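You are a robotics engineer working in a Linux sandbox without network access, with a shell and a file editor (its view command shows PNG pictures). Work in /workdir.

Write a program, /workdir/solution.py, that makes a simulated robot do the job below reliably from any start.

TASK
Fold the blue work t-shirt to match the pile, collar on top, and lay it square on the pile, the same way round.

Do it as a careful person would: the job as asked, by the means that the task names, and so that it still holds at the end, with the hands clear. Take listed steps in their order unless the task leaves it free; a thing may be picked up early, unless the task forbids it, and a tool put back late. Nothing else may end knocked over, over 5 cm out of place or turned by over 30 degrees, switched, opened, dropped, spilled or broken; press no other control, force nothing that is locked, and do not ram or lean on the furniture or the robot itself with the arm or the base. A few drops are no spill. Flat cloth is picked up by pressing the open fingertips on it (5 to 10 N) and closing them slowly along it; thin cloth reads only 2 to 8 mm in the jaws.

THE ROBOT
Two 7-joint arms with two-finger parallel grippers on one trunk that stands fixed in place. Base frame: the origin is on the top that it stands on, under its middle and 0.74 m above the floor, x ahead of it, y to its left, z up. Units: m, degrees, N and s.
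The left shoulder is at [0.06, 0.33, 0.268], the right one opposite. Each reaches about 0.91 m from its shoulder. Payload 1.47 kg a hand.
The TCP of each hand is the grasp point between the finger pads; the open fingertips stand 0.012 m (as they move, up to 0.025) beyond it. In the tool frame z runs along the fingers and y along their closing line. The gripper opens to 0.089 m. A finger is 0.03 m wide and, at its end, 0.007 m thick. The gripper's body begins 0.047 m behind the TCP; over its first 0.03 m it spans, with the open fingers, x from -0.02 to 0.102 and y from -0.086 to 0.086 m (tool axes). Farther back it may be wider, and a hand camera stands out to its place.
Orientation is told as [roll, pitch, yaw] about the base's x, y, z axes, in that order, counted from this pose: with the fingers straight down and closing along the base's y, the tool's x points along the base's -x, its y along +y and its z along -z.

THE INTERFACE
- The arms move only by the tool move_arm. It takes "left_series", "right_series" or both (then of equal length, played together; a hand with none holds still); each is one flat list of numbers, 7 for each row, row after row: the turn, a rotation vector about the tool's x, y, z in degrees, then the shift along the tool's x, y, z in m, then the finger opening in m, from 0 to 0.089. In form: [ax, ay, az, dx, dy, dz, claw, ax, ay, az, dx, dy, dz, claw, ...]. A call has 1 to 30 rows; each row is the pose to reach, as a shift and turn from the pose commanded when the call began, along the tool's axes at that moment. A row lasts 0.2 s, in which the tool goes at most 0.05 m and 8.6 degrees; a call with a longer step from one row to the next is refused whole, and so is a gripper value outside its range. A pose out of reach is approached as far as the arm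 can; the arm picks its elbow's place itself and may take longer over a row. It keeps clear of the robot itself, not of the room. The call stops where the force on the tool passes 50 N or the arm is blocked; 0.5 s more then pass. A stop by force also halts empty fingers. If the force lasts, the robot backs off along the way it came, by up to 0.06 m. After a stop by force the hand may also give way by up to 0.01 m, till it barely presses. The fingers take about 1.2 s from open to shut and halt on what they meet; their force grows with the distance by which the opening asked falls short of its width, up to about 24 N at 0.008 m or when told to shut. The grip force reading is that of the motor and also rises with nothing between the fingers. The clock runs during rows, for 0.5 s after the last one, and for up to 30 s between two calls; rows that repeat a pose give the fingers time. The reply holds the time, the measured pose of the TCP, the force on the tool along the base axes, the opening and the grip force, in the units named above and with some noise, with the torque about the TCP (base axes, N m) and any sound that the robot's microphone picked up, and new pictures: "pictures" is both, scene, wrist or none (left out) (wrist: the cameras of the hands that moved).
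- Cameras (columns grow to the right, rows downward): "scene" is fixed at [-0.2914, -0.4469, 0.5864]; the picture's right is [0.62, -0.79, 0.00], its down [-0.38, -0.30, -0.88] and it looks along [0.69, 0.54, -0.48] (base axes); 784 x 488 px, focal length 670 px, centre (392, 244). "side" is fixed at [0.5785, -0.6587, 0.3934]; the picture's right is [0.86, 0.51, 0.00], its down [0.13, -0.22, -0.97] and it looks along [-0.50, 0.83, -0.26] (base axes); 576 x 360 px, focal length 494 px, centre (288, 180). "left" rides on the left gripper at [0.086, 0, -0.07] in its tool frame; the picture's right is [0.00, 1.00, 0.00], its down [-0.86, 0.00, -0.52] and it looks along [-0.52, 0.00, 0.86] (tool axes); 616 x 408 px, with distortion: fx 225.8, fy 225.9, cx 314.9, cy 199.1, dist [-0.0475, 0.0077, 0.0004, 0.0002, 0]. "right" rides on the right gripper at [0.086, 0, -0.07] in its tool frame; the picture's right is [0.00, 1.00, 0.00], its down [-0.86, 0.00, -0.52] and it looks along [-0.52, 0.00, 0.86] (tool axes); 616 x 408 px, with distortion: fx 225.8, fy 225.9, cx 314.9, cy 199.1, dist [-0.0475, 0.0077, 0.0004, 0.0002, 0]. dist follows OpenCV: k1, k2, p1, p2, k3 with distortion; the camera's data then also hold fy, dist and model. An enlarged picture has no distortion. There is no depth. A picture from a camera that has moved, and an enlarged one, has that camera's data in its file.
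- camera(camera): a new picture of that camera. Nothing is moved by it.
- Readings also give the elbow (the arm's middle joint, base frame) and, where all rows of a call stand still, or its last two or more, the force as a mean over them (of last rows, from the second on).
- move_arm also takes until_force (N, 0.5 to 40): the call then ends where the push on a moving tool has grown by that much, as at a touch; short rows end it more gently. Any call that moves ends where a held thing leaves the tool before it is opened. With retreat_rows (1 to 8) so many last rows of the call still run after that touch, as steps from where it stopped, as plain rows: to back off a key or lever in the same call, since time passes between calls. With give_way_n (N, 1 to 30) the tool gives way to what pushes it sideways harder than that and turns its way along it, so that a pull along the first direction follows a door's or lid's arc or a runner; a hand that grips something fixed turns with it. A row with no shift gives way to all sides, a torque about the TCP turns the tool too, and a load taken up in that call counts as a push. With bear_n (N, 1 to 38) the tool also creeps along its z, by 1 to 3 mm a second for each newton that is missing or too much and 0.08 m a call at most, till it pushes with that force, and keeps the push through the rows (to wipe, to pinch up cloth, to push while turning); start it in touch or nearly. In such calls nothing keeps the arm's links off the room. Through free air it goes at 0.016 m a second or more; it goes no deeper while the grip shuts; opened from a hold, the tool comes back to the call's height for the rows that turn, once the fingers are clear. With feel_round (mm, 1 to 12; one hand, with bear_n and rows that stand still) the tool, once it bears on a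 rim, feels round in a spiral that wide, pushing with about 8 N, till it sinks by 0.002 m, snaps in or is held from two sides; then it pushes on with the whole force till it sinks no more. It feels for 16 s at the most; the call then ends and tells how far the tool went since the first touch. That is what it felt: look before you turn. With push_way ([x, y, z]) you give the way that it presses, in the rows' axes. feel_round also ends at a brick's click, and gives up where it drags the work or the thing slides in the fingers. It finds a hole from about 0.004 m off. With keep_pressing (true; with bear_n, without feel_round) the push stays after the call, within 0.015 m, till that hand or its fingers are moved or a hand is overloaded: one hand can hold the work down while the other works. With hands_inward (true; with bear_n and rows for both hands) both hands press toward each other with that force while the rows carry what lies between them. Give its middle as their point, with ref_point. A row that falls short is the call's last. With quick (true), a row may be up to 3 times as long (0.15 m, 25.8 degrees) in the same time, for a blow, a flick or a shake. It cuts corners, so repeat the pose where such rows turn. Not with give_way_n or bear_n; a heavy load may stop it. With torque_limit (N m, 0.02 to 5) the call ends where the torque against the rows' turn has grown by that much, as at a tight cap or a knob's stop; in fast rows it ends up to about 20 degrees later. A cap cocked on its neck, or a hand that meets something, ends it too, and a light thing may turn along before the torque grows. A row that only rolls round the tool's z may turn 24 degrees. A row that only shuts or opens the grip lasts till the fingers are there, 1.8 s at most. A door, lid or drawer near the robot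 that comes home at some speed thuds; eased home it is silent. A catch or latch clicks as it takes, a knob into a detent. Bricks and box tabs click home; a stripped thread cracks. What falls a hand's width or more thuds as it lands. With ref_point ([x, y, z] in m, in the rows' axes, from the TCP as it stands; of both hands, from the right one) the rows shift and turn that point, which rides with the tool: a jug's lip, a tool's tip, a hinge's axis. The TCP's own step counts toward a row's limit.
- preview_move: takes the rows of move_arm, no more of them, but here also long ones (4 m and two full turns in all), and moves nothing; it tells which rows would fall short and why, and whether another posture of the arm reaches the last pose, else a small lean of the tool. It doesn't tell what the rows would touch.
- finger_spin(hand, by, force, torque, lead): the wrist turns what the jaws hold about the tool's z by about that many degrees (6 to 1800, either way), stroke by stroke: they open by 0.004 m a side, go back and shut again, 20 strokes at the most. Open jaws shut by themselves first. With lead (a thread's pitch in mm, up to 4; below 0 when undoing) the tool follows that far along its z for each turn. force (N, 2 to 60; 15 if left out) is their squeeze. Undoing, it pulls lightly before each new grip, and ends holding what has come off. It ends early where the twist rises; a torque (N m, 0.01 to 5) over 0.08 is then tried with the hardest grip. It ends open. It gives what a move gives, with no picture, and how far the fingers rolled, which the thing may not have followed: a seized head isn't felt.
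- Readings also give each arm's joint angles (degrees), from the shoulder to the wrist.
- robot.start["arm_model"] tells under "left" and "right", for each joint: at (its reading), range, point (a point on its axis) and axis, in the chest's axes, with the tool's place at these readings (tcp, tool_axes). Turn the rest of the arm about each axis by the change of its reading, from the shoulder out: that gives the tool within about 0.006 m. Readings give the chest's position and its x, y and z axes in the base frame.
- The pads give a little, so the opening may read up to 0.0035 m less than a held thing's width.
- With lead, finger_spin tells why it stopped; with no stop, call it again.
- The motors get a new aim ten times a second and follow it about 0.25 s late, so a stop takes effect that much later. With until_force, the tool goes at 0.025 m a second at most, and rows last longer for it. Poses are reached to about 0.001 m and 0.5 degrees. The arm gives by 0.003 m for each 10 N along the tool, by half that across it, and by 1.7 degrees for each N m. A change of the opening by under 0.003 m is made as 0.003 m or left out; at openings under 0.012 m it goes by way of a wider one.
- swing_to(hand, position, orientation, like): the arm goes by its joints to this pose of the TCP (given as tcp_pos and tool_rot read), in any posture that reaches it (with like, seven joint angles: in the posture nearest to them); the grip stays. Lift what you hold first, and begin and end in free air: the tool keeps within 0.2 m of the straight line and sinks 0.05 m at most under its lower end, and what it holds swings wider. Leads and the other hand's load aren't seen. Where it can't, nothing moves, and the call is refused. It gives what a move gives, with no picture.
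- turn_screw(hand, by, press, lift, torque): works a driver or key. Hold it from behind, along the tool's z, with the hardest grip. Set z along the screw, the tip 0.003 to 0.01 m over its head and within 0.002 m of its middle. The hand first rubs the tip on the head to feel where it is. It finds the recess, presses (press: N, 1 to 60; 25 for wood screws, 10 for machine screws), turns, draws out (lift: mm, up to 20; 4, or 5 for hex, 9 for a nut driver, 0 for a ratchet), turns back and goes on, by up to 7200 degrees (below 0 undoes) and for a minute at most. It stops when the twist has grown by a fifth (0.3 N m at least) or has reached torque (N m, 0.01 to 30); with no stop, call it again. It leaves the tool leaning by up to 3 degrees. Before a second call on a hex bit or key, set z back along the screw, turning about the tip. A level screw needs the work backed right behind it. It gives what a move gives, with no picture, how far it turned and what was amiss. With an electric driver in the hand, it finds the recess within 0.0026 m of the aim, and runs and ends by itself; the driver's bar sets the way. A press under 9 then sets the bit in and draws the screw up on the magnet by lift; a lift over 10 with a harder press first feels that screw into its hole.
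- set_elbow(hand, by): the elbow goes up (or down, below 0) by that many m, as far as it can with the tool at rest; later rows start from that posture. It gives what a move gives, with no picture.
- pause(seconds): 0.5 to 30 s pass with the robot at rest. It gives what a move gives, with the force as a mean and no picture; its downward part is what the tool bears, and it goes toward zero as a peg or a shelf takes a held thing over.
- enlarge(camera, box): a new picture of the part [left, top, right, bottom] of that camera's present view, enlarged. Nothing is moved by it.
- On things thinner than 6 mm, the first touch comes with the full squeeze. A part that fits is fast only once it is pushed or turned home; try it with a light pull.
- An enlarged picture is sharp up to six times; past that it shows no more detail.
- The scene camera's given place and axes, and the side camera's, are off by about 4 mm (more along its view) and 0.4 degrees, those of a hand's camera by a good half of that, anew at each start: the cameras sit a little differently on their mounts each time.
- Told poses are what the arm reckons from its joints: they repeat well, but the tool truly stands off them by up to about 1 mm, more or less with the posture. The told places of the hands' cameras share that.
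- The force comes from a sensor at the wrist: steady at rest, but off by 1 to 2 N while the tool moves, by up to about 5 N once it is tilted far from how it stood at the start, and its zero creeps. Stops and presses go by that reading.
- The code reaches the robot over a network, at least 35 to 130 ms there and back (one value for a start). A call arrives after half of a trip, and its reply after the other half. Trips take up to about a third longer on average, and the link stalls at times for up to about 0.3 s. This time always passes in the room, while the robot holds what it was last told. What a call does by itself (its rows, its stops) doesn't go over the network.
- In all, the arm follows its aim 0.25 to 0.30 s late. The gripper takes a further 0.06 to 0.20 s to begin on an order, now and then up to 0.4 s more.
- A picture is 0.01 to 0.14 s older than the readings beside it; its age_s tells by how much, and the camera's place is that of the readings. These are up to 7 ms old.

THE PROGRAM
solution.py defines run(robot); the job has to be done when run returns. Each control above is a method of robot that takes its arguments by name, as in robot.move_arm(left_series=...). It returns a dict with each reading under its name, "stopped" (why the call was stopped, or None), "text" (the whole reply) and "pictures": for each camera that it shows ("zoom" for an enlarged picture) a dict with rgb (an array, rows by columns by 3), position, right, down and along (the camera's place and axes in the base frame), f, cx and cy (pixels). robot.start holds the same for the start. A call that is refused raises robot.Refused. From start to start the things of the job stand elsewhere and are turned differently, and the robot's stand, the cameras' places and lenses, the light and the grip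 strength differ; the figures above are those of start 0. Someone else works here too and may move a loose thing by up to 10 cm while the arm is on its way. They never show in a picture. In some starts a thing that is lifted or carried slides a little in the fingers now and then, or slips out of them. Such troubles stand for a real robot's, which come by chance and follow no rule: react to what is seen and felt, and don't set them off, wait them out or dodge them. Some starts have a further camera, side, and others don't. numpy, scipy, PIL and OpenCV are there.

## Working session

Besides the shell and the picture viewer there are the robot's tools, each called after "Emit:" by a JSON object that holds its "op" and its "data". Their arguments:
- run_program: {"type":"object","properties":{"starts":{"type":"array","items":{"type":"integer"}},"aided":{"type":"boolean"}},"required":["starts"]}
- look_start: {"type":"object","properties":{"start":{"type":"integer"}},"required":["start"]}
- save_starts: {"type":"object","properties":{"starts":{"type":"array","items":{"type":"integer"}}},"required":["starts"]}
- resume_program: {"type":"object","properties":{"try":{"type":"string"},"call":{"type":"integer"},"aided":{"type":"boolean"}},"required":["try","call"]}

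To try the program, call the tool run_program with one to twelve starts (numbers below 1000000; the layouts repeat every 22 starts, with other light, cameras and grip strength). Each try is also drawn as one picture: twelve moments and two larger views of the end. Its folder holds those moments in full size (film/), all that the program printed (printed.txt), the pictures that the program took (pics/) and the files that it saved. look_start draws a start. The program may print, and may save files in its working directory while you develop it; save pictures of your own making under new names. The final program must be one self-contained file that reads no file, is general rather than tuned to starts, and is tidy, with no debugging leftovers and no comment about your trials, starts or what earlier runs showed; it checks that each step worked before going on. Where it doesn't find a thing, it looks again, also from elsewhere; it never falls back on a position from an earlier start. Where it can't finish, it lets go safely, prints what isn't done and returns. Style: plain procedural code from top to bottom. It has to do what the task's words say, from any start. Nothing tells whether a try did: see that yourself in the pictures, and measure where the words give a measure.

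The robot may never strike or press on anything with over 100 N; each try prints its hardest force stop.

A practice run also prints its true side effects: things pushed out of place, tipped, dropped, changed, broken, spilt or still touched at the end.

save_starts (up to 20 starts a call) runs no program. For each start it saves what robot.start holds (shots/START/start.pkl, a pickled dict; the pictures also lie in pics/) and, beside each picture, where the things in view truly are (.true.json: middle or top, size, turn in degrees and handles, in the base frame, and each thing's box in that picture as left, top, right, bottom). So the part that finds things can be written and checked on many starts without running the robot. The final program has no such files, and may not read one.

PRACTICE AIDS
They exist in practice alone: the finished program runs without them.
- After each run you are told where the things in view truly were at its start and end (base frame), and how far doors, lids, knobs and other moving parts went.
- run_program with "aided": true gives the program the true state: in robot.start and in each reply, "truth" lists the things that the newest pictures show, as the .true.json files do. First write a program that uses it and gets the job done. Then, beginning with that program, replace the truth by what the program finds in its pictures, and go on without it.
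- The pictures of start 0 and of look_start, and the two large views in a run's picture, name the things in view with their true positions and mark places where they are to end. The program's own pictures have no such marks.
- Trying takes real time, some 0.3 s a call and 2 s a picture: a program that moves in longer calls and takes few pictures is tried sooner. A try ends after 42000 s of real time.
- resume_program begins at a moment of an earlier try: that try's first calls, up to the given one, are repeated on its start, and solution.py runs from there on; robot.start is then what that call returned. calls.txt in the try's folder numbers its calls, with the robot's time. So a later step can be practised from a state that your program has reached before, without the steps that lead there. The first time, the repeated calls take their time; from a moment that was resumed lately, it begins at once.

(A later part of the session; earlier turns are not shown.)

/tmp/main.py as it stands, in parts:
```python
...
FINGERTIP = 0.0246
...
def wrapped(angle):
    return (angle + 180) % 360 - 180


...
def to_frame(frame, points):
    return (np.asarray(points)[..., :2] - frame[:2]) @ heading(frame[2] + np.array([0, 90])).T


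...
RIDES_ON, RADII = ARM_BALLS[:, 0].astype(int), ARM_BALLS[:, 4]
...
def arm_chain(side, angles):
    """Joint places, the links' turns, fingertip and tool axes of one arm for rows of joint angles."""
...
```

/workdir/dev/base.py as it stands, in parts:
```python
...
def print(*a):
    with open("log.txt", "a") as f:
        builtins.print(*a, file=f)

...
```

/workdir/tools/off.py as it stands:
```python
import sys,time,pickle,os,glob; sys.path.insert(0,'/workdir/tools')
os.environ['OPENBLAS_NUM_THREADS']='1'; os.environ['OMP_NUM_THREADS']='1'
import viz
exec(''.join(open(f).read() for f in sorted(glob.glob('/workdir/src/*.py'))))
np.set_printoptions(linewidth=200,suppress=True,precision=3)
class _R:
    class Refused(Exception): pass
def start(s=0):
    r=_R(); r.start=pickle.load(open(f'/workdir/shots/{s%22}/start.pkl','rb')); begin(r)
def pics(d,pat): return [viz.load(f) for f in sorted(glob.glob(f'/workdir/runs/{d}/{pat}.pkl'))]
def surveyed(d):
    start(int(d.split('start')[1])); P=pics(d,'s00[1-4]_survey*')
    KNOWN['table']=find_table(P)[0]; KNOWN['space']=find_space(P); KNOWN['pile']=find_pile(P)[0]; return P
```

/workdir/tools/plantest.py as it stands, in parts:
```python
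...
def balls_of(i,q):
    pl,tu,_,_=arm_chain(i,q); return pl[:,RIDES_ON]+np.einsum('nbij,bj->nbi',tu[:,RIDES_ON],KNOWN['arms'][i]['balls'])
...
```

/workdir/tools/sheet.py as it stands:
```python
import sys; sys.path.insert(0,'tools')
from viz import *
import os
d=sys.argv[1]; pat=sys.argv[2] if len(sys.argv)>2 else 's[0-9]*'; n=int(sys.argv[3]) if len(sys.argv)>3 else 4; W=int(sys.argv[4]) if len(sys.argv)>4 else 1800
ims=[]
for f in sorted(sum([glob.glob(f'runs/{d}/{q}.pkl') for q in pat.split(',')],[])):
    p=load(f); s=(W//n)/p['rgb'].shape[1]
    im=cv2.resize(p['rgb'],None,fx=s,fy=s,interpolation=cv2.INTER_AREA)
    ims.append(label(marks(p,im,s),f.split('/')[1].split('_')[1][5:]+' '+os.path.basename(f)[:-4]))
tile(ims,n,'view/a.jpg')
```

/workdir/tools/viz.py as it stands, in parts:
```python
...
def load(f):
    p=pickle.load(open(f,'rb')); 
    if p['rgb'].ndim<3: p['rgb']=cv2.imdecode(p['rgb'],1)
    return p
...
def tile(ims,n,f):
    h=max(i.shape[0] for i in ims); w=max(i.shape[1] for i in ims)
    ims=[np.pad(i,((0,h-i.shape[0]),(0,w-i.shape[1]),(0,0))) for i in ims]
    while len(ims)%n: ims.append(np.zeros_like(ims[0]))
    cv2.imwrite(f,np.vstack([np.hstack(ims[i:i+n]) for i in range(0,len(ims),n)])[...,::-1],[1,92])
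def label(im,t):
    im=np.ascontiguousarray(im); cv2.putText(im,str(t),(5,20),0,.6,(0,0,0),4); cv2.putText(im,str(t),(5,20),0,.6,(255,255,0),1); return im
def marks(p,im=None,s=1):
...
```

View /workdir/view/a.jpg

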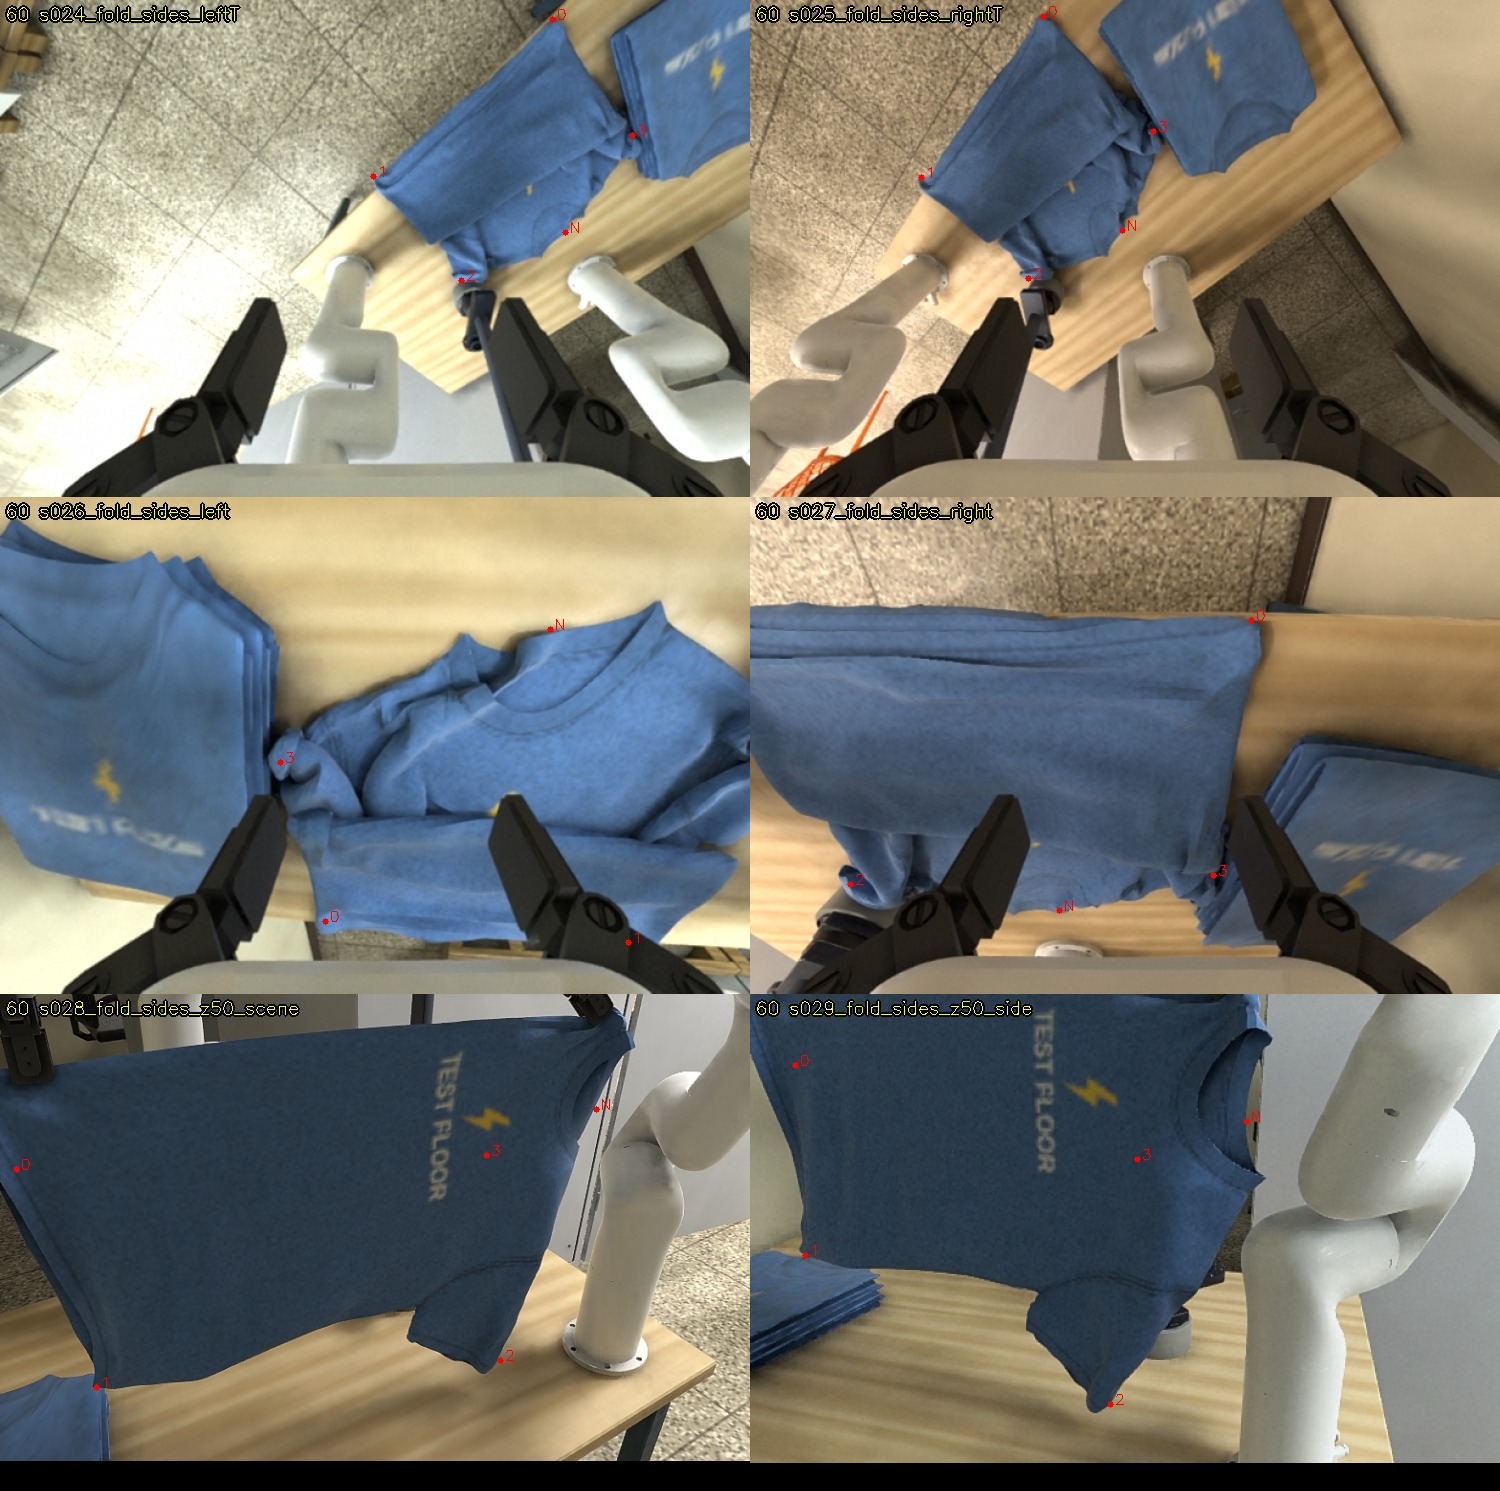

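```bash
cd /workdir && ls runs/020_start50/film; python3 -c "
from PIL import Image
import glob
a=[Image.open(f).convert('RGB') for f in ['runs/020_start60/film/11_193s.png',sorted(glob.glob('runs/020_start50/film/*'))[-1]]]
print([x.size for x in a])
b=[Image.open('runs/020_start%d/film.png'%s).convert('RGB') for s in (60,50)]; print(b[0].size)
W,H=b[0].size
c=[x.crop((0,int(H*.6),W,H)) for x in b]
o=Image.new('RGB',(W,c[0].size[1]*2)); o.paste(c[0],(0,0)); o.paste(c[1],(0,c[0].size[1])); o.save('view/a.jpg',quality=88)
"
```

```text
00_0s.png
01_22s.png
02_46s.png
03_61s.png
04_74s.png
05_89s.png
06_105s.png
07_113s.png
08_161s.png
09_176s.png
10_198s.png
11_224s.png
[(640, 400), (640, 400)]
(1280, 1000)
```

View /workdir/view/a.jpg

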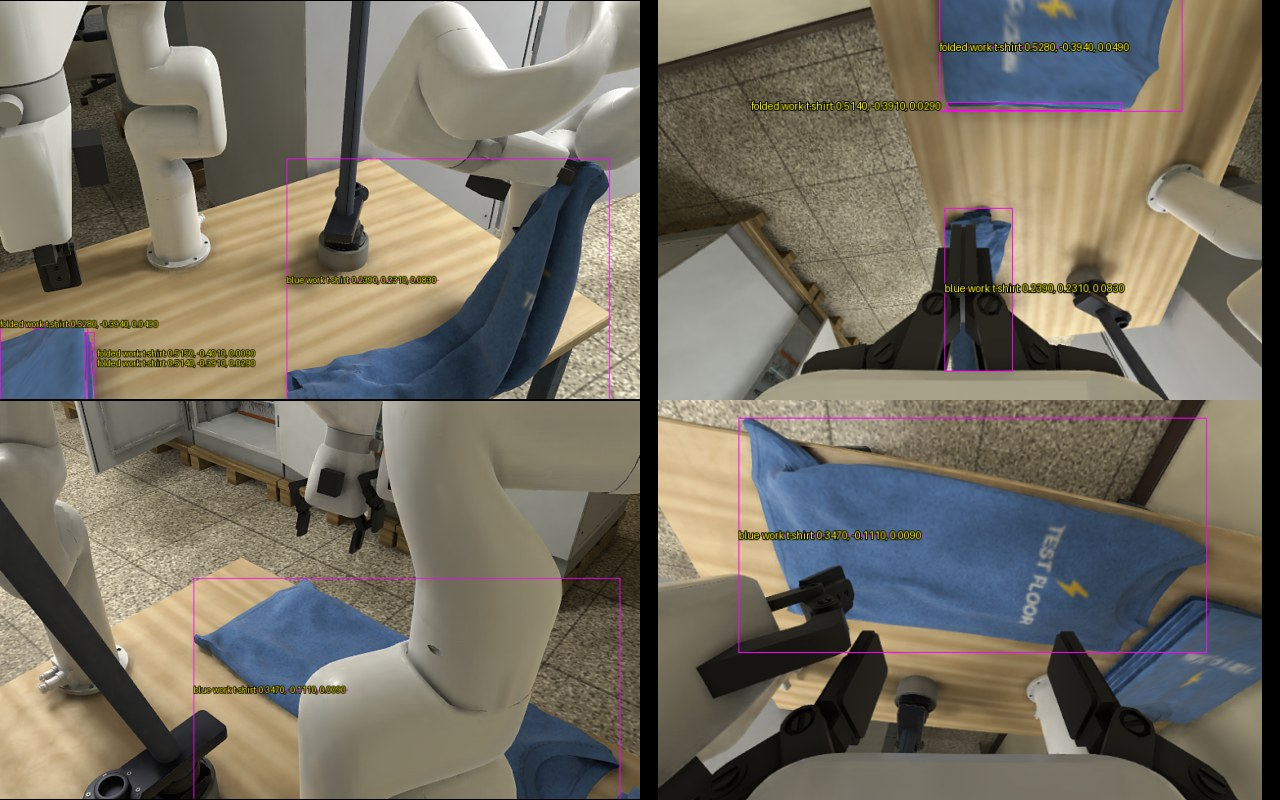

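```bash
cd /workdir && grep -H '\] *at .*0\.5[01].\].*w \[[0-9]\.' runs/020_start*/log.txt runs/019_start*/log.txt | cut -c1-170; grep -H '\] *at .*0\.2[67].\].*w \[[0-9]\.' runs/020_start*/log.txt runs/019_start*/log.txt | cut -c1-170;  grep -H '\] *at .*0\.0[01].\].*w \[[0-9]\.' runs/020_start*/log.txt | cut -c1-170; grep -H '\] *at .*0\.[67]..\].*w \[[0-9]\.' runs/020_start*/log.txt | cut -c1-170
cat > /tmp/t.py <<'E'
import sys; sys.argv=['x','', '']
src=open('/workdir/tools/plantest.py').read().split("if __name__")[0]; exec(src)
q=np.array([[41,4,-9,115,7,75,45],[60,0,-24,112,2,71,26.]])
B=[balls_of(i,q[i][None])[0] for i in (0,1)]
D=np.linalg.norm(B[0][:,None]-B[1],axis=-1)-RADII[:,None]-RADII
for k in np.argsort(D.ravel())[:6]: print(divmod(k,22),D.ravel()[k])
for i in (0,1):
    pl,tu,tip,tool=arm_chain(i,q[i][None]); print(tip,tool[0].T, '\n balls in tool frame', (B[i][13:]-tip+FINGERTIP*tool[0][:,2])@tool[0])
E
python3 /tmp/t.py
```

```text
runs/020_start27/log.txt:[63 173]  at [0.104 0.205 0.507] [ 0.437 -0.272  0.508] err [0.003 0.003] dq [5. 3.] w [3.2 3.5] F [1. 1.]
runs/020_start45/log.txt:[66 187]  at [0.207 0.262 0.507] [ 0.54  -0.208  0.504] err [0.005 0.006] dq [16.  2.] w [3.1 4.3] F [2. 2.]
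runs/020_start46/log.txt:[63 178]  at [0.366 0.337 0.509] [ 0.317 -0.234  0.508] err [0.002 0.002] dq [1. 2.] w [3.5 2.9] F [1. 1.]
runs/020_start50/log.txt:[62 176]  at [0.275 0.182 0.507] [ 0.277 -0.386  0.508] err [0.003 0.004] dq [3. 4.] w [3.6 2.6] F [2. 1.]
runs/020_start52/log.txt:[66 180]  at [0.429 0.589 0.506] [0.328 0.025 0.506] err [0.003 0.004] dq [4. 8.] w [3.9 3.9] F [3. 2.]
runs/020_start60/log.txt:[64 190]  at [0.08  0.23  0.505] [ 0.417 -0.248  0.507] err [0.003 0.004] dq [8. 1.] w [3.6 4.3] F [6. 6.]
runs/020_start27/log.txt:[67 177]  at [0.292 0.339 0.274] [ 0.625 -0.135  0.274] err [0.    0.001] dq [6. 1.] w [3.2 3.5] F [0. 1.]
runs/020_start27/log.txt:[93 241]  at [ 0.471 -0.437  0.264] [ 0.597 -0.536  0.269] err [0.    0.002] dq [9. 2.] w [9.2 9.2] F [3. 1.]
runs/020_start45/log.txt:[70 192]  at [0.013 0.134 0.276] [ 0.343 -0.34   0.275] err [0.002 0.001] dq [19.  1.] w [3.1 4.3] F [1. 2.]
runs/020_start45/log.txt:[95 259]  at [ 0.526 -0.388  0.265] [ 0.622 -0.514  0.27 ] err [0.001 0.001] dq [6. 2.] w [6.8 6.5] F [1. 1.]
runs/020_start46/log.txt:[67 183]  at [0.596 0.32  0.276] [ 0.547 -0.257  0.274] err [0.001 0.002] dq [2. 1.] w [3.5 2.9] F [2. 1.]
runs/020_start46/log.txt:[93 244]  at [0.262 0.659 0.27 ] [0.247 0.499 0.267] err [0.001 0.001] dq [2. 8.] w [7.  4.8] F [1. 1.]
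runs/020_start50/log.txt:[66 181]  at [0.504 0.18  0.276] [ 0.504 -0.393  0.275] err [0.001 0.001] dq [3. 5.] w [3.6 2.6] F [1. 2.]
runs/020_start52/log.txt:[70 184]  at [0.198 0.621 0.275] [0.097 0.055 0.276] err [0.002 0.002] dq [ 4. 10.] w [3.9 4.5] F [3. 2.]
runs/020_start52/log.txt:[94 250]  at [ 0.31  -0.185  0.27 ] [ 0.333 -0.353  0.27 ] err [0.001 0.001] dq [14.  5.] w [6.3 6.3] F [1. 1.]
runs/020_start27/log.txt:[20 57]  at [0.335 0.275 0.556] [ 0.625 -0.206  0.553] err [0.004 0.004] dq [14.  1.] w [4.1 3.5] F [2. 1.]
runs/020_start27/log.txt:[24 64]  at [0.106 0.11  0.078] [ 0.344 -0.317  0.081] err [0.003 0.002] dq [3. 1.] w [4.1 3.5] F [2. 0.]
runs/020_start27/log.txt:[40 104]  at [ 0.029 -0.029  0.691] [ 0.349 -0.321  0.695] err [0.006 0.005] dq [3. 3.] w [2.4 3.5] F [4. 3.]
runs/020_start27/log.txt:[44 109]  at [0.142 0.105 0.223] [ 0.442 -0.208  0.224] err [0.002 0.001] dq [3. 3.] w [2.4 3.5] F [1. 2.]
runs/020_start27/log.txt:[47 112]  at [0.3   0.256 0.012] [ 0.605 -0.049  0.012] err [0.002 0.001] dq [3. 2.] w [2.4 3.5] F [1. 2.]
runs/020_start27/log.txt:[63 173]  at [0.104 0.205 0.507] [ 0.437 -0.272  0.508] err [0.003 0.003] dq [5. 3.] w [3.2 3.5] F [1. 1.]
runs/020_start27/log.txt:[67 177]  at [0.292 0.339 0.274] [ 0.625 -0.135  0.274] err [0.    0.001] dq [6. 1.] w [3.2 3.5] F [0. 1.]
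runs/020_start27/log.txt:[70 181]  at [0.067 0.189 0.013] [ 0.401 -0.289  0.014] err [0.001 0.001] dq [9. 1.] w [3.2 3.5] F [4. 2.]
runs/020_start27/log.txt:[89 235]  at [ 0.397 -0.523  0.402] [ 0.519 -0.625  0.414] err [0.001 0.001] dq [12.  2.] w [9.2 9.2] F [5. 3.]
runs/020_start27/log.txt:[93 241]  at [ 0.471 -0.437  0.264] [ 0.597 -0.536  0.269] err [0.    0.002] dq [9. 2.] w [9.2 9.2] F [3. 1.]
runs/020_start27/log.txt:[96 245]  at [ 0.579 -0.285  0.085] [ 0.712 -0.387  0.086] err [0.002 0.001] dq [8. 1.] w [9.2 9.2] F [1. 1.]
runs/020_start45/log.txt:[21 64]  at [0.305 0.291 0.555] [ 0.674 -0.127  0.55 ] err [0.003 0.005] dq [2. 5.] w [4. 4.] F [1. 1.]
runs/020_start45/log.txt:[25 72]  at [0.112 0.091 0.079] [ 0.416 -0.284  0.08 ] err [0.002 0.001] dq [2. 1.] w [4. 4.] F [0. 1.]
runs/020_start45/log.txt:[42 118]  at [ 0.039 -0.036  0.694] [ 0.324 -0.358  0.695] err [0.002 0.003] dq [1. 6.] w [2.5 4. ] F [3. 2.]
runs/020_start45/log.txt:[46 124]  at [0.162 0.082 0.225] [ 0.431 -0.253  0.224] err [0.001 0.001] dq [1. 5.] w [2.5 4. ] F [2. 1.]
runs/020_start45/log.txt:[49 127]  at [0.33  0.22  0.011] [ 0.607 -0.11   0.012] err [0.003 0.001] dq [1. 3.] w [2.5 4. ] F [2. 1.]
runs/020_start45/log.txt:[66 187]  at [0.207 0.262 0.507] [ 0.54  -0.208  0.504] err [0.005 0.006] dq [16.  2.] w [3.1 4.3] F [2. 2.]
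runs/020_start45/log.txt:[70 192]  at [0.013 0.134 0.276] [ 0.343 -0.34   0.275] err [0.002 0.001] dq [19.  1.] w [3.1 4.3] F [1. 2.]
runs/020_start45/log.txt:[73 195]  at [0.228 0.294 0.014] [ 0.565 -0.183  0.014] err [0.003 0.001] dq [29.  1.] w [3.7 4.3] F [14.  3.]
runs/020_start45/log.txt:[91 254]  at [ 0.377 -0.505  0.402] [ 0.473 -0.633  0.414] err [0.004 0.004] dq [9. 4.] w [6.8 6.5] F [2. 2.]
runs/020_start45/log.txt:[95 259]  at [ 0.526 -0.388  0.265] [ 0.622 -0.514  0.27 ] err [0.001 0.001] dq [6. 2.] w [6.8 6.5] F [1. 1.]
runs/020_start45/log.txt:[98 263]  at [ 0.671 -0.274  0.083] [ 0.77  -0.402  0.084] err [0.002 0.001] dq [4. 0.] w [6.8 6.5] F [1. 0.]
runs/020_start46/log.txt:[21 66]  at [0.085 0.113 0.556] [ 0.28  -0.42   0.556] err [0.003 0.003] dq [3. 3.] w [4.8 6.1] F [0. 1.]
runs/020_start46/log.txt:[25 72]  at [0.358 0.178 0.078] [ 0.522 -0.276  0.08 ] err [0.001 0.002] dq [0. 2.] w [4.8 6.1] F [1. 0.]
runs/020_start46/log.txt:[40 112]  at [0.66  0.237 0.689] [ 0.513 -0.168  0.69 ] err [0.003 0.005] dq [6. 3.] w [2.6 1.9] F [2. 3.]
runs/020_start46/log.txt:[44 117]  at [0.495 0.287 0.225] [ 0.348 -0.117  0.225] err [0.002 0.002] dq [5. 1.] w [2.6 1.9] F [2. 2.]
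runs/020_start46/log.txt:[47 120]  at [0.284 0.361 0.011] [ 0.135 -0.045  0.013] err [0.002 0.001] dq [4. 2.] w [2.6 1.9] F [2. 1.]
runs/020_start46/log.txt:[63 178]  at [0.366 0.337 0.509] [ 0.317 -0.234  0.508] err [0.002 0.002] dq [1. 2.] w [3.5 2.9] F [1. 1.]
runs/020_start46/log.txt:[67 183]  at [0.596 0.32  0.276] [ 0.547 -0.257  0.274] err [0.001 0.002] dq [2. 1.] w [3.5 2.9] F [2. 1.]
runs/020_start46/log.txt:[70 186]  at [0.324 0.341 0.015] [ 0.275 -0.234  0.015] err [0.    0.001] dq [1. 1.] w [3.5 2.9] F [2. 0.]
runs/020_start46/log.txt:[89 239]  at [0.451 0.645 0.413] [0.436 0.488 0.4  ] err [0.003 0.006] dq [ 4. 11.] w [7.  5.1] F [1. 2.]
runs/020_start46/log.txt:[93 244]  at [0.262 0.659 0.27 ] [0.247 0.499 0.267] err [0.001 0.001] dq [2. 8.] w [7.  4.8] F [1. 1.]
runs/020_start46/log.txt:[96 248]  at [0.123 0.669 0.119] [0.1   0.511 0.119] err [0.001 0.001] dq [3. 7.] w [7.  4.8] F [1. 2.]
runs/020_start50/log.txt:[21 61]  at [0.482 0.394 0.556] [ 0.485 -0.184  0.552] err [0.002 0.005] dq [3. 2.] w [5.  4.3] F [1. 1.]
runs/020_start50/log.txt:[25 68]  at [0.187 0.345 0.078] [ 0.189 -0.135  0.08 ] err [0.002 0.001] dq [0. 1.] w [5. 4.] F [0. 1.]
runs/020_start50/log.txt:[40 105]  at [0.09  0.213 0.696] [ 0.087 -0.204  0.694] err [0.003 0.004] dq [3. 6.] w [3.6 2.6] F [2. 2.]
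runs/020_start50/log.txt:[44 111]  at [0.232 0.222 0.223] [ 0.233 -0.217  0.222] err [0.001 0.002] dq [4. 8.] w [3.6 3.3] F [3. 4.]
runs/020_start50/log.txt:[47 113]  at [0.458 0.216 0.012] [ 0.458 -0.214  0.013] err [0.002 0.002] dq [5. 9.] w [3.6 2.6] F [2. 3.]
runs/020_start50/log.txt:[62 176]  at [0.275 0.182 0.507] [ 0.277 -0.386  0.508] err [0.003 0.004] dq [3. 4.] w [3.6 2.6] F [2. 1.]
runs/020_start50/log.txt:[66 181]  at [0.504 0.18  0.276] [ 0.504 -0.393  0.275] err [0.001 0.001] dq [3. 5.] w [3.6 2.6] F [1. 2.]
runs/020_start50/log.txt:[69 184]  at [0.232 0.186 0.015] [ 0.231 -0.395  0.015] err [0.001 0.001] dq [3. 7.] w [3.6 2.6] F [2. 2.]
runs/020_start52/log.txt:[21 61]  at [0.571 0.516 0.553] [ 0.472 -0.051  0.552] err [0.004 0.005] dq [ 6. 12.] w [3.9 3.9] F [2. 1.]
runs/020_start52/log.txt:[25 68]  at [0.271 0.516 0.08 ] [0.187 0.046 0.081] err [0.002 0.003] dq [1. 4.] w [3.9 3.9] F [1. 0.]
runs/020_start52/log.txt:[42 110]  at [0.162 0.545 0.696] [0.124 0.123 0.691] err [0.003 0.002] dq [1. 4.] w [2.1 3.6] F [4. 2.]
runs/020_start52/log.txt:[46 116]  at [0.307 0.525 0.223] [0.271 0.098 0.225] err [0.001 0.002] dq [4. 2.] w [2.1 3.6] F [2. 2.]
runs/020_start52/log.txt:[49 118]  at [0.532 0.508 0.014] [0.494 0.078 0.012] err [0.002 0.   ] dq [3. 1.] w [2.1 3.6] F [3. 2.]
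runs/020_start52/log.txt:[66 180]  at [0.429 0.589 0.506] [0.328 0.025 0.506] err [0.003 0.004] dq [4. 8.] w [3.9 3.9] F [3. 2.]
runs/020_start52/log.txt:[70 184]  at [0.198 0.621 0.275] [0.097 0.055 0.276] err [0.002 0.002] dq [ 4. 10.] w [3.9 4.5] F [3. 2.]
runs/020_start52/log.txt:[73 187]  at [0.464 0.577 0.015] [0.364 0.007 0.015] err [0.001 0.   ] dq [5. 6.] w [3.9 4.5] F [2. 2.]
runs/020_start52/log.txt:[90 246]  at [ 0.125 -0.213  0.41 ] [ 0.149 -0.379  0.415] err [0.005 0.004] dq [11.  6.] w [6.3 6.3] F [1. 1.]
runs/020_start52/log.txt:[94 250]  at [ 0.31  -0.185  0.27 ] [ 0.333 -0.353  0.27 ] err [0.001 0.001] dq [14.  5.] w [6.3 6.3] F [1. 1.]
runs/020_start52/log.txt:[97 254]  at [ 0.497 -0.158  0.085] [ 0.52  -0.328  0.086] err [0.001 0.001] dq [10.  5.] w [6.3 6.3] F [1. 1.]
runs/020_start60/log.txt:[21 69]  at [0.229 0.329 0.556] [ 0.649 -0.074  0.549] err [0.003 0.006] dq [6. 2.] w [4.3 3.2] F [1. 2.]
runs/020_start60/log.txt:[25 76]  at [0.061 0.104 0.079] [ 0.395 -0.242  0.08 ] err [0.002 0.003] dq [3. 0.] w [4.3 3.2] F [0. 0.]
runs/020_start60/log.txt:[41 120]  at [ 0.    -0.025  0.693] [ 0.29  -0.341  0.697] err [0.003 0.004] dq [1. 3.] w [2.4 3.6] F [2. 1.]
runs/020_start60/log.txt:[45 126]  at [0.126 0.096 0.224] [ 0.395 -0.24   0.224] err [0.002 0.001] dq [0. 2.] w [2.4 4.1] F [1. 2.]
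runs/020_start60/log.txt:[48 128]  at [0.294 0.236 0.012] [ 0.57  -0.098  0.011] err [0.001 0.001] dq [0. 1.] w [2.4 4.1] F [1. 1.]
runs/020_start60/log.txt:[64 190]  at [0.08  0.23  0.505] [ 0.417 -0.248  0.507] err [0.003 0.004] dq [8. 1.] w [3.6 4.3] F [6. 6.]
runs/020_start27/log.txt:[40 104]  at [ 0.029 -0.029  0.691] [ 0.349 -0.321  0.695] err [0.006 0.005] dq [3. 3.] w [2.4 3.5] F [4. 3.]
runs/020_start45/log.txt:[42 118]  at [ 0.039 -0.036  0.694] [ 0.324 -0.358  0.695] err [0.002 0.003] dq [1. 6.] w [2.5 4. ] F [3. 2.]
runs/020_start46/log.txt:[40 112]  at [0.66  0.237 0.689] [ 0.513 -0.168  0.69 ] err [0.003 0.005] dq [6. 3.] w [2.6 1.9] F [2. 3.]
runs/020_start50/log.txt:[40 105]  at [0.09  0.213 0.696] [ 0.087 -0.204  0.694] err [0.003 0.004] dq [3. 6.] w [3.6 2.6] F [2. 2.]
runs/020_start52/log.txt:[42 110]  at [0.162 0.545 0.696] [0.124 0.123 0.691] err [0.003 0.002] dq [1. 4.] w [2.1 3.6] F [4. 2.]
runs/020_start60/log.txt:[41 120]  at [ 0.    -0.025  0.693] [ 0.29  -0.341  0.697] err [0.003 0.004] dq [1. 3.] w [2.4 3.6] F [2. 1.]
(np.int64(16), np.int64(18)) 0.0169169550356109
(np.int64(18), np.int64(18)) 0.026998162915917556
(np.int64(15), np.int64(16)) 0.03519906069643039
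(np.int64(14), np.int64(15)) 0.03930024026125706
(np.int64(16), np.int64(16)) 0.04225323628897104
(np.int64(15), np.int64(18)) 0.042487144338403185
[[0.4   0.084 0.178]] [[ 0.931  0.275 -0.239]
 [ 0.257 -0.961 -0.104]
 [-0.258  0.035 -0.965]] 
 balls in tool frame [[-0.063 -0.044 -0.247]
 [-0.     0.    -0.252]
 [-0.     0.    -0.187]
 [ 0.     0.    -0.115]
 [ 0.    -0.035 -0.063]
 [ 0.     0.035 -0.063]
 [ 0.05   0.    -0.12 ]
 [ 0.088  0.    -0.075]
 [ 0.     0.    -0.01 ]]
[[ 0.428 -0.053  0.23 ]] [[ 0.985  0.162 -0.061]
 [ 0.161 -0.987 -0.006]
 [-0.062 -0.004 -0.998]] 
 balls in tool frame [[-0.074  0.022 -0.247]
 [ 0.    -0.    -0.252]
 [ 0.    -0.    -0.187]
 [-0.    -0.    -0.115]
 [ 0.     0.035 -0.063]
 [-0.    -0.035 -0.063]
 [ 0.05  -0.    -0.12 ]
 [ 0.088 -0.    -0.075]
 [ 0.    -0.    -0.01 ]]
```

```bash
cd /workdir && cat tools/viz.py | head -70; cat > /tmp/t.py <<'E'
exec(open('/workdir/tools/off.py').read())
p=pickle.load(open(sorted(glob.glob('runs/020_start46/s*lay_on_pile*z4*scene*'))[0],'rb'))
for t in p['truth'] if isinstance(p['truth'],list) else p['truth'].items(): print(str(t)[:1500])
E
python3 /tmp/t.py; ls runs/020_start46 | grep -i 'pile\|square'
```

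```text
import pickle, numpy as np, cv2, glob
def load(f):
    p=pickle.load(open(f,'rb')); 
    if p['rgb'].ndim<3: p['rgb']=cv2.imdecode(p['rgb'],1)
    return p
def project(p,P):
    d=np.asarray(P)-p['position']; z=d@p['along']; x=(d@p['right'])/np.maximum(z,1e-6); y=(d@p['down'])/np.maximum(z,1e-6)
    bad=(z<=0.01)|(x*x+y*y>4)
    if 'dist' in p:
        k1,k2,p1,p2,k3=p['dist']; r=np.minimum(x*x+y*y,9); g=1+k1*r+k2*r*r+k3*r**3
        x,y=x*g+2*p1*x*y+p2*(r+2*x*x), y*g+p1*(r+2*y*y)+2*p2*x*y
    u=p['cx']+p['f']*x; v=p['cy']+p.get('fy',p['f'])*y
    return np.where(bad,-1e4,u),np.where(bad,-1e4,v)
def ortho(p,x0=-0.45,x1=1.0,y0=-0.9,y1=0.9,res=0.004,z=0.0,grid=0.1):
    X,Y=np.meshgrid(np.arange(x1,x0,-res),np.arange(y1,y0,-res),indexing='ij')
    u,v=project(p,np.stack([X,Y,np.full_like(X,z)],-1))
    im=cv2.remap(p['rgb'],(u-.5).astype('f4'),(v-.5).astype('f4'),cv2.INTER_CUBIC)
    if grid:
        for x in np.arange(np.ceil(x0/grid)*grid,x1,grid):
            for y in np.arange(np.ceil(y0/grid)*grid,y1,grid):
                cv2.circle(im,(int(round((y1-y)/res)),int(round((x1-x)/res))),2 if abs(x)<1e-6 or abs(y)<1e-6 else 1,(255,0,0),-1)
    return im
def tile(ims,n,f):
    h=max(i.shape[0] for i in ims); w=max(i.shape[1] for i in ims)
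    ims=[np.pad(i,((0,h-i.shape[0]),(0,w-i.shape[1]),(0,0))) for i in ims]
    while len(ims)%n: ims.append(np.zeros_like(ims[0]))
    cv2.imwrite(f,np.vstack([np.hstack(ims[i:i+n]) for i in range(0,len(ims),n)])[...,::-1],[1,92])
def label(im,t):
    im=np.ascontiguousarray(im); cv2.putText(im,str(t),(5,20),0,.6,(0,0,0),4); cv2.putText(im,str(t),(5,20),0,.6,(255,255,0),1); return im
def marks(p,im=None,s=1):
    im=p['rgb'].copy() if im is None else im
    for t in p.get('truth') or []:
        if t['name'].startswith('blue'):
            for k,P in enumerate(t['own_corners']+[t['neck']]):
                u,v=project(p,np.array(P)); c=(int(u*s),int(v*s))
                cv2.circle(im,c,3,(255,0,0),-1); cv2.putText(im,'0123N'[k],(c[0]+4,c[1]),0,.5,(255,0,0),1)
    return im
{'name': 'blue work t-shirt', 'centre': [0.448, 0.589, 0.271], 'corners': [[0.407, 0.464, 0.354], [0.463, 0.454, 0.125], [0.52, 0.723, 0.138], [0.403, 0.737, 0.148]], 'top_z': 0.446, 'own_corners': [[0.445, 0.726, 0.131], [0.437, 0.521, 0.112], [0.454, 0.577, 0.192], [0.452, 0.614, 0.148]], 'lies_open': 0.1, 'neck': [0.474, 0.589, 0.094]}
{'name': 'folded work t-shirt', 'centre': [0.225, 0.575, 0.049], 'size': [0.286, 0.372, 0.02], 'yaw': -95.0, 'tilt': 0, 'foot_top_z': [0.039, 0.059]}
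{'name': 'folded work t-shirt', 'centre': [0.235, 0.564, 0.029], 'size': [0.286, 0.372, 0.02], 'yaw': -94.0, 'tilt': 0, 'foot_top_z': [0.016, 0.041]}
s034_lay_on_pile_leftT.pkl
s035_lay_on_pile_leftT.pkl
s036_lay_on_pile_rightT.pkl
s037_lay_on_pile_left.pkl
s038_lay_on_pile_right.pkl
s039_lay_on_pile_z41_scene.pkl
s040_lay_on_pile_z41_side.pkl
s041_lay_on_pile_z26_scene.pkl
s042_lay_on_pile_z26_side.pkl
s043_lay_on_pile_z11_scene.pkl
s044_lay_on_pile_z11_side.pkl
s045_lay_on_pile_z11_scene.pkl
s046_lay_on_pile_z11_side.pkl
s047_lay_on_pile_z08_scene.pkl
s048_lay_on_pile_z08_side.pkl
s049_square_up_leftT.pkl
s050_square_up_packleft_zoom.pkl
s051_square_up_packright_zoom.pkl
s052_square_up_packscene_zoom.pkl
s053_square_up_packside_zoom.pkl
```

```bash
cd /workdir && cat > tools/p4.py <<'E'
# truth of neck and hem corners in the pile's frame through P4
exec(open('/workdir/tools/off.py').read())
for d in sorted(sum([glob.glob('runs/'+a) for a in sys.argv[1].split(',')],[])):
    fs=[f for f in sorted(glob.glob(d+'/s*.pkl')) if 'lay_on_pile' in f or 'square' in f]
    if not fs: continue
    P=[pickle.load(open(f,'rb')) for f in fs]
    piles=[t for p in P for t in p['truth'] or [] if t['name'].startswith('folded')]
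    if not piles: continue
    t=max(piles,key=lambda t:t['centre'][2]); F=np.array([*t['centre'][:2],t['yaw']+90]); K=P[-1]['known']['pile']
    print(d,'pile',F,'measured off',to_frame(F,K),round(wrapped(K[2]-F[2]),1)); last=None
    for f,p in zip(fs,P):
        for t in p['truth'] or []:
            if t['name'].startswith('blue') and ('_z' in f or 'square' in f):
                g=lambda q:np.round(np.r_[to_frame(F,np.array(q)),q[2]]*1000).astype(int)
                row=np.array([g(t['neck']),g(t['centre']),*map(g,t['own_corners'][:2])])
                if last is None or np.abs(row-last).max()>4: print('  ',f.split('/')[-1][5:-4].replace('lay_on_pile_','')[:14].ljust(14),'N',row[0],'C',row[1],'hem',row[2],row[3])
                last=row; T=t
    if last is not None: print('   corners',*[g(q)[:2] for q in T['corners']],'top',T['top_z'])
E
python3 tools/p4.py '018*,019*,020*'
```

```text
runs/018_start23 pile [  0.596  -0.427 217.   ] measured off [-0.002 -0.003] 0.1
runs/018_start24 pile [ 0.225  0.575 -5.   ] measured off [-0.003  0.003] -0.8
   z43_scene      N [232 -23 144] C [179  12 297] hem [166 155 143] [161 -46 135]
   z43_side       N [228 -17 142] C [178  11 296] hem [164 145 141] [166 -60 133]
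   z18_scene      N [142 -35  62] C [  2   7 104] hem [ 62 153  10] [ 89 -74  60]
   z18_scene      N [142 -35  63] C [-1  9 96] hem [ 61 152   9] [ 89 -74  60]
   z08_scene      N [125 -21  60] C [-28  11  78] hem [ 77 154  25] [ 89 -74  60]
   corners [-181 -105] [ 118 -124] [118 144] [-165  120] top 0.116
runs/018_start31 pile [  0.641  -0.33  224.   ] measured off [-0.002 -0.002] -0.3
runs/020_start27 pile [  0.547  -0.457 232.   ] measured off [-0.     0.001] 0.4
   z40_scene      N [196 -28 101] C [148  13 276] hem [145 110 118] [116 -20 143]
   z40_side       N [199 -25 101] C [148  13 276] hem [145 115 119] [120 -25 141]
   z26_scene      N [172 -14  60] C [ 59  14 148] hem [107 110  60] [ 90 -30  60]
   z08_scene      N [141  -8  68] C [-27  12  79] hem [ 77 113  60] [ 84 -33  71]
   corners [-184  125] [-174 -122] [ 120 -110] [132 146] top 0.121
runs/020_start45 pile [  0.596  -0.427 217.   ] measured off [0.002 0.   ] 0.6
   z40_scene      N [279   5  95] C [231  20 272] hem [221 119  99] [220  13 138]
   z40_side       N [274   5  95] C [228  21 272] hem [216 130 100] [216   8 137]
   z26_scene      N [194  -6  11] C [ 78  11 146] hem [171 107  57] [121  -6  63]
   z08_scene      N [167  11  61] C [-18   9  77] hem [135 110  62] [ 96 -22  68]
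   corners [-152 -128] [ 149 -132] [144 127] [-167  127] top 0.107
runs/020_start46 pile [ 0.225  0.575 -5.   ] measured off [-0.     0.002] -0.6
   z41_scene      N [247  36  94] C [221  33 271] hem [206 170 131] [216 -35 112]
   z41_side       N [247  39  93] C [223  35 271] hem [212 171 132] [216 -28 113]
   z26_scene      N [192  26  18] C [ 72  25 143] hem [135 149  58] [145 -43  61]
   z11_scene      N [193  24  47] C [ 8 22 84] hem [122 147  64] [132 -48  64]
   z08_scene      N [166  45  61] C [-15  25  76] hem [ 89 147  63] [126 -42  63]
   corners [-172  131] [-156 -124] [ 150 -106] [128 176] top 0.106
runs/020_start52 pile [  0.351  -0.26  188.   ] measured off [-0.     0.003] -0.6
   z40_scene      N [238   0  92] C [209  15 271] hem [191 107 110] [195  -4 133]
   z40_side       N [238   0  92] C [210  15 270] hem [196 107 111] [197  -5 132]
   z27_scene      N [206  -8   8] C [ 76  14 143] hem [169 101  70] [139 -12  61]
   z08_scene      N [168  -7  60] C [-21  12  77] hem [110  96  83] [ 97 -16  76]
   corners [-170  141] [-175 -128] [185 -70] [143 150] top 0.105
```

```bash
cd /workdir && python3 tools/sheet.py 020_start46 's039*,s040*,s041*,s042*,s047*,s048*' 2 1400
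```

```text
(no output)
```

View /workdir/view/a.jpg

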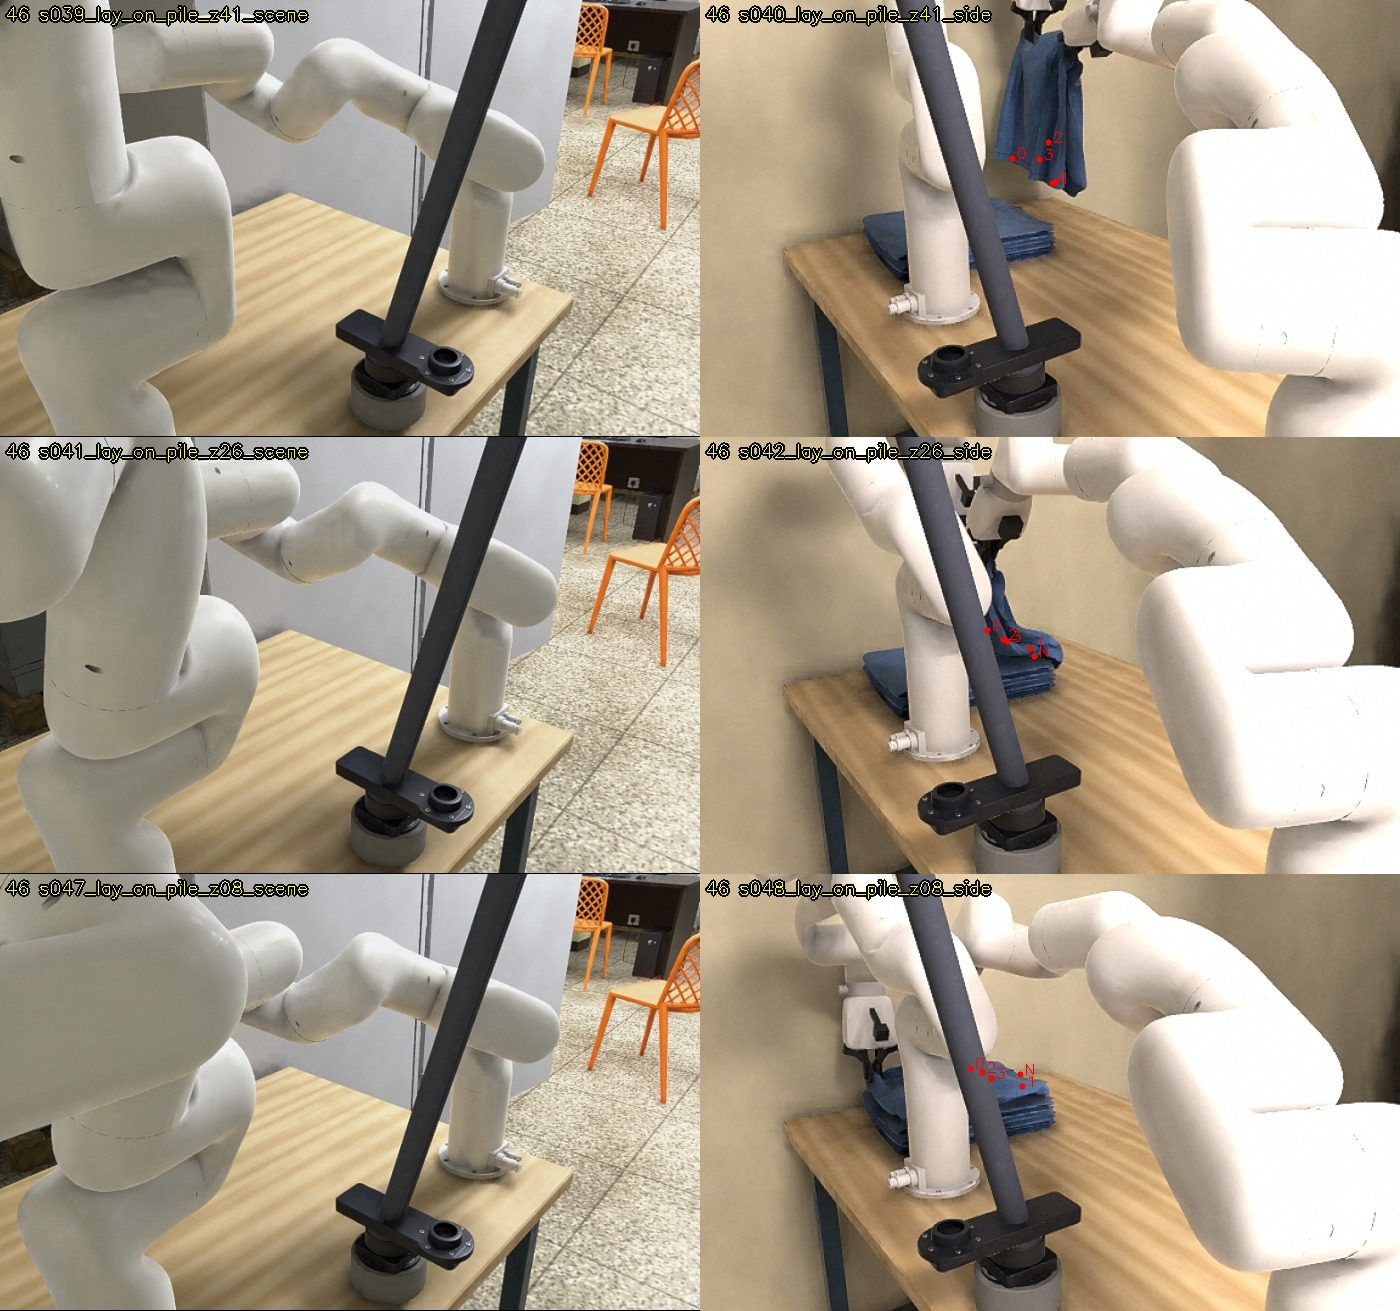

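```bash
cd /workdir && cat tools/sheet.py; ls runs/020_start50 | grep 'sides\|pile'; ls runs/020_start27 | grep 'sides'; cat > /tmp/t.py <<'E'
exec(open('/workdir/tools/off.py').read())
ims=[]
for d,pats in (('020_start27',['*sides_z50_s*','*sides_z27_s*','*sides_z01_s*']),('020_start50',['*sides_z50_s*','*sides_z27_s*','*sides_z01_s*'])):
  for cam in ('scene','side'):
    for pat in pats:
        for f in glob.glob(f'runs/{d}/{pat}'):
            if cam in f.split('_')[-1]: p=viz.load(f); ims.append(viz.label(cv2.resize(viz.marks(p),(600,374)),f[13:-4]))
viz.tile(ims,3,'view/a.jpg')
E
python3 /tmp/t.py
```

```text
import sys; sys.path.insert(0,'tools')
from viz import *
import os
d=sys.argv[1]; pat=sys.argv[2] if len(sys.argv)>2 else 's[0-9]*'; n=int(sys.argv[3]) if len(sys.argv)>3 else 4; W=int(sys.argv[4]) if len(sys.argv)>4 else 1800
ims=[]
for f in sorted(sum([glob.glob(f'runs/{d}/{q}.pkl') for q in pat.split(',')],[])):
    p=load(f); s=(W//n)/p['rgb'].shape[1]
    im=cv2.resize(p['rgb'],None,fx=s,fy=s,interpolation=cv2.INTER_AREA)
    ims.append(label(marks(p,im,s),f.split('/')[1].split('_')[1][5:]+' '+os.path.basename(f)[:-4]))
tile(ims,n,'view/a.jpg')
s024_fold_sides_leftT.pkl
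s025_fold_sides_rightT.pkl
s026_fold_sides_left.pkl
s027_fold_sides_right.pkl
s028_fold_sides_z50_scene.pkl
s029_fold_sides_z50_side.pkl
s030_fold_sides_z27_scene.pkl
s031_fold_sides_z27_side.pkl
s032_fold_sides_z01_scene.pkl
s033_fold_sides_z01_side.pkl
s034_lay_on_pile_rightT.pkl
s035_lay_on_pile_leftT.pkl
s036_lay_on_pile_rightT.pkl
s024_fold_sides_leftT.pkl
s025_fold_sides_rightT.pkl
s026_fold_sides_left.pkl
s027_fold_sides_right.pkl
s028_fold_sides_z50_scene.pkl
s029_fold_sides_z50_side.pkl
s030_fold_sides_z27_scene.pkl
s031_fold_sides_z27_side.pkl
s032_fold_sides_z01_scene.pkl
s033_fold_sides_z01_side.pkl
```

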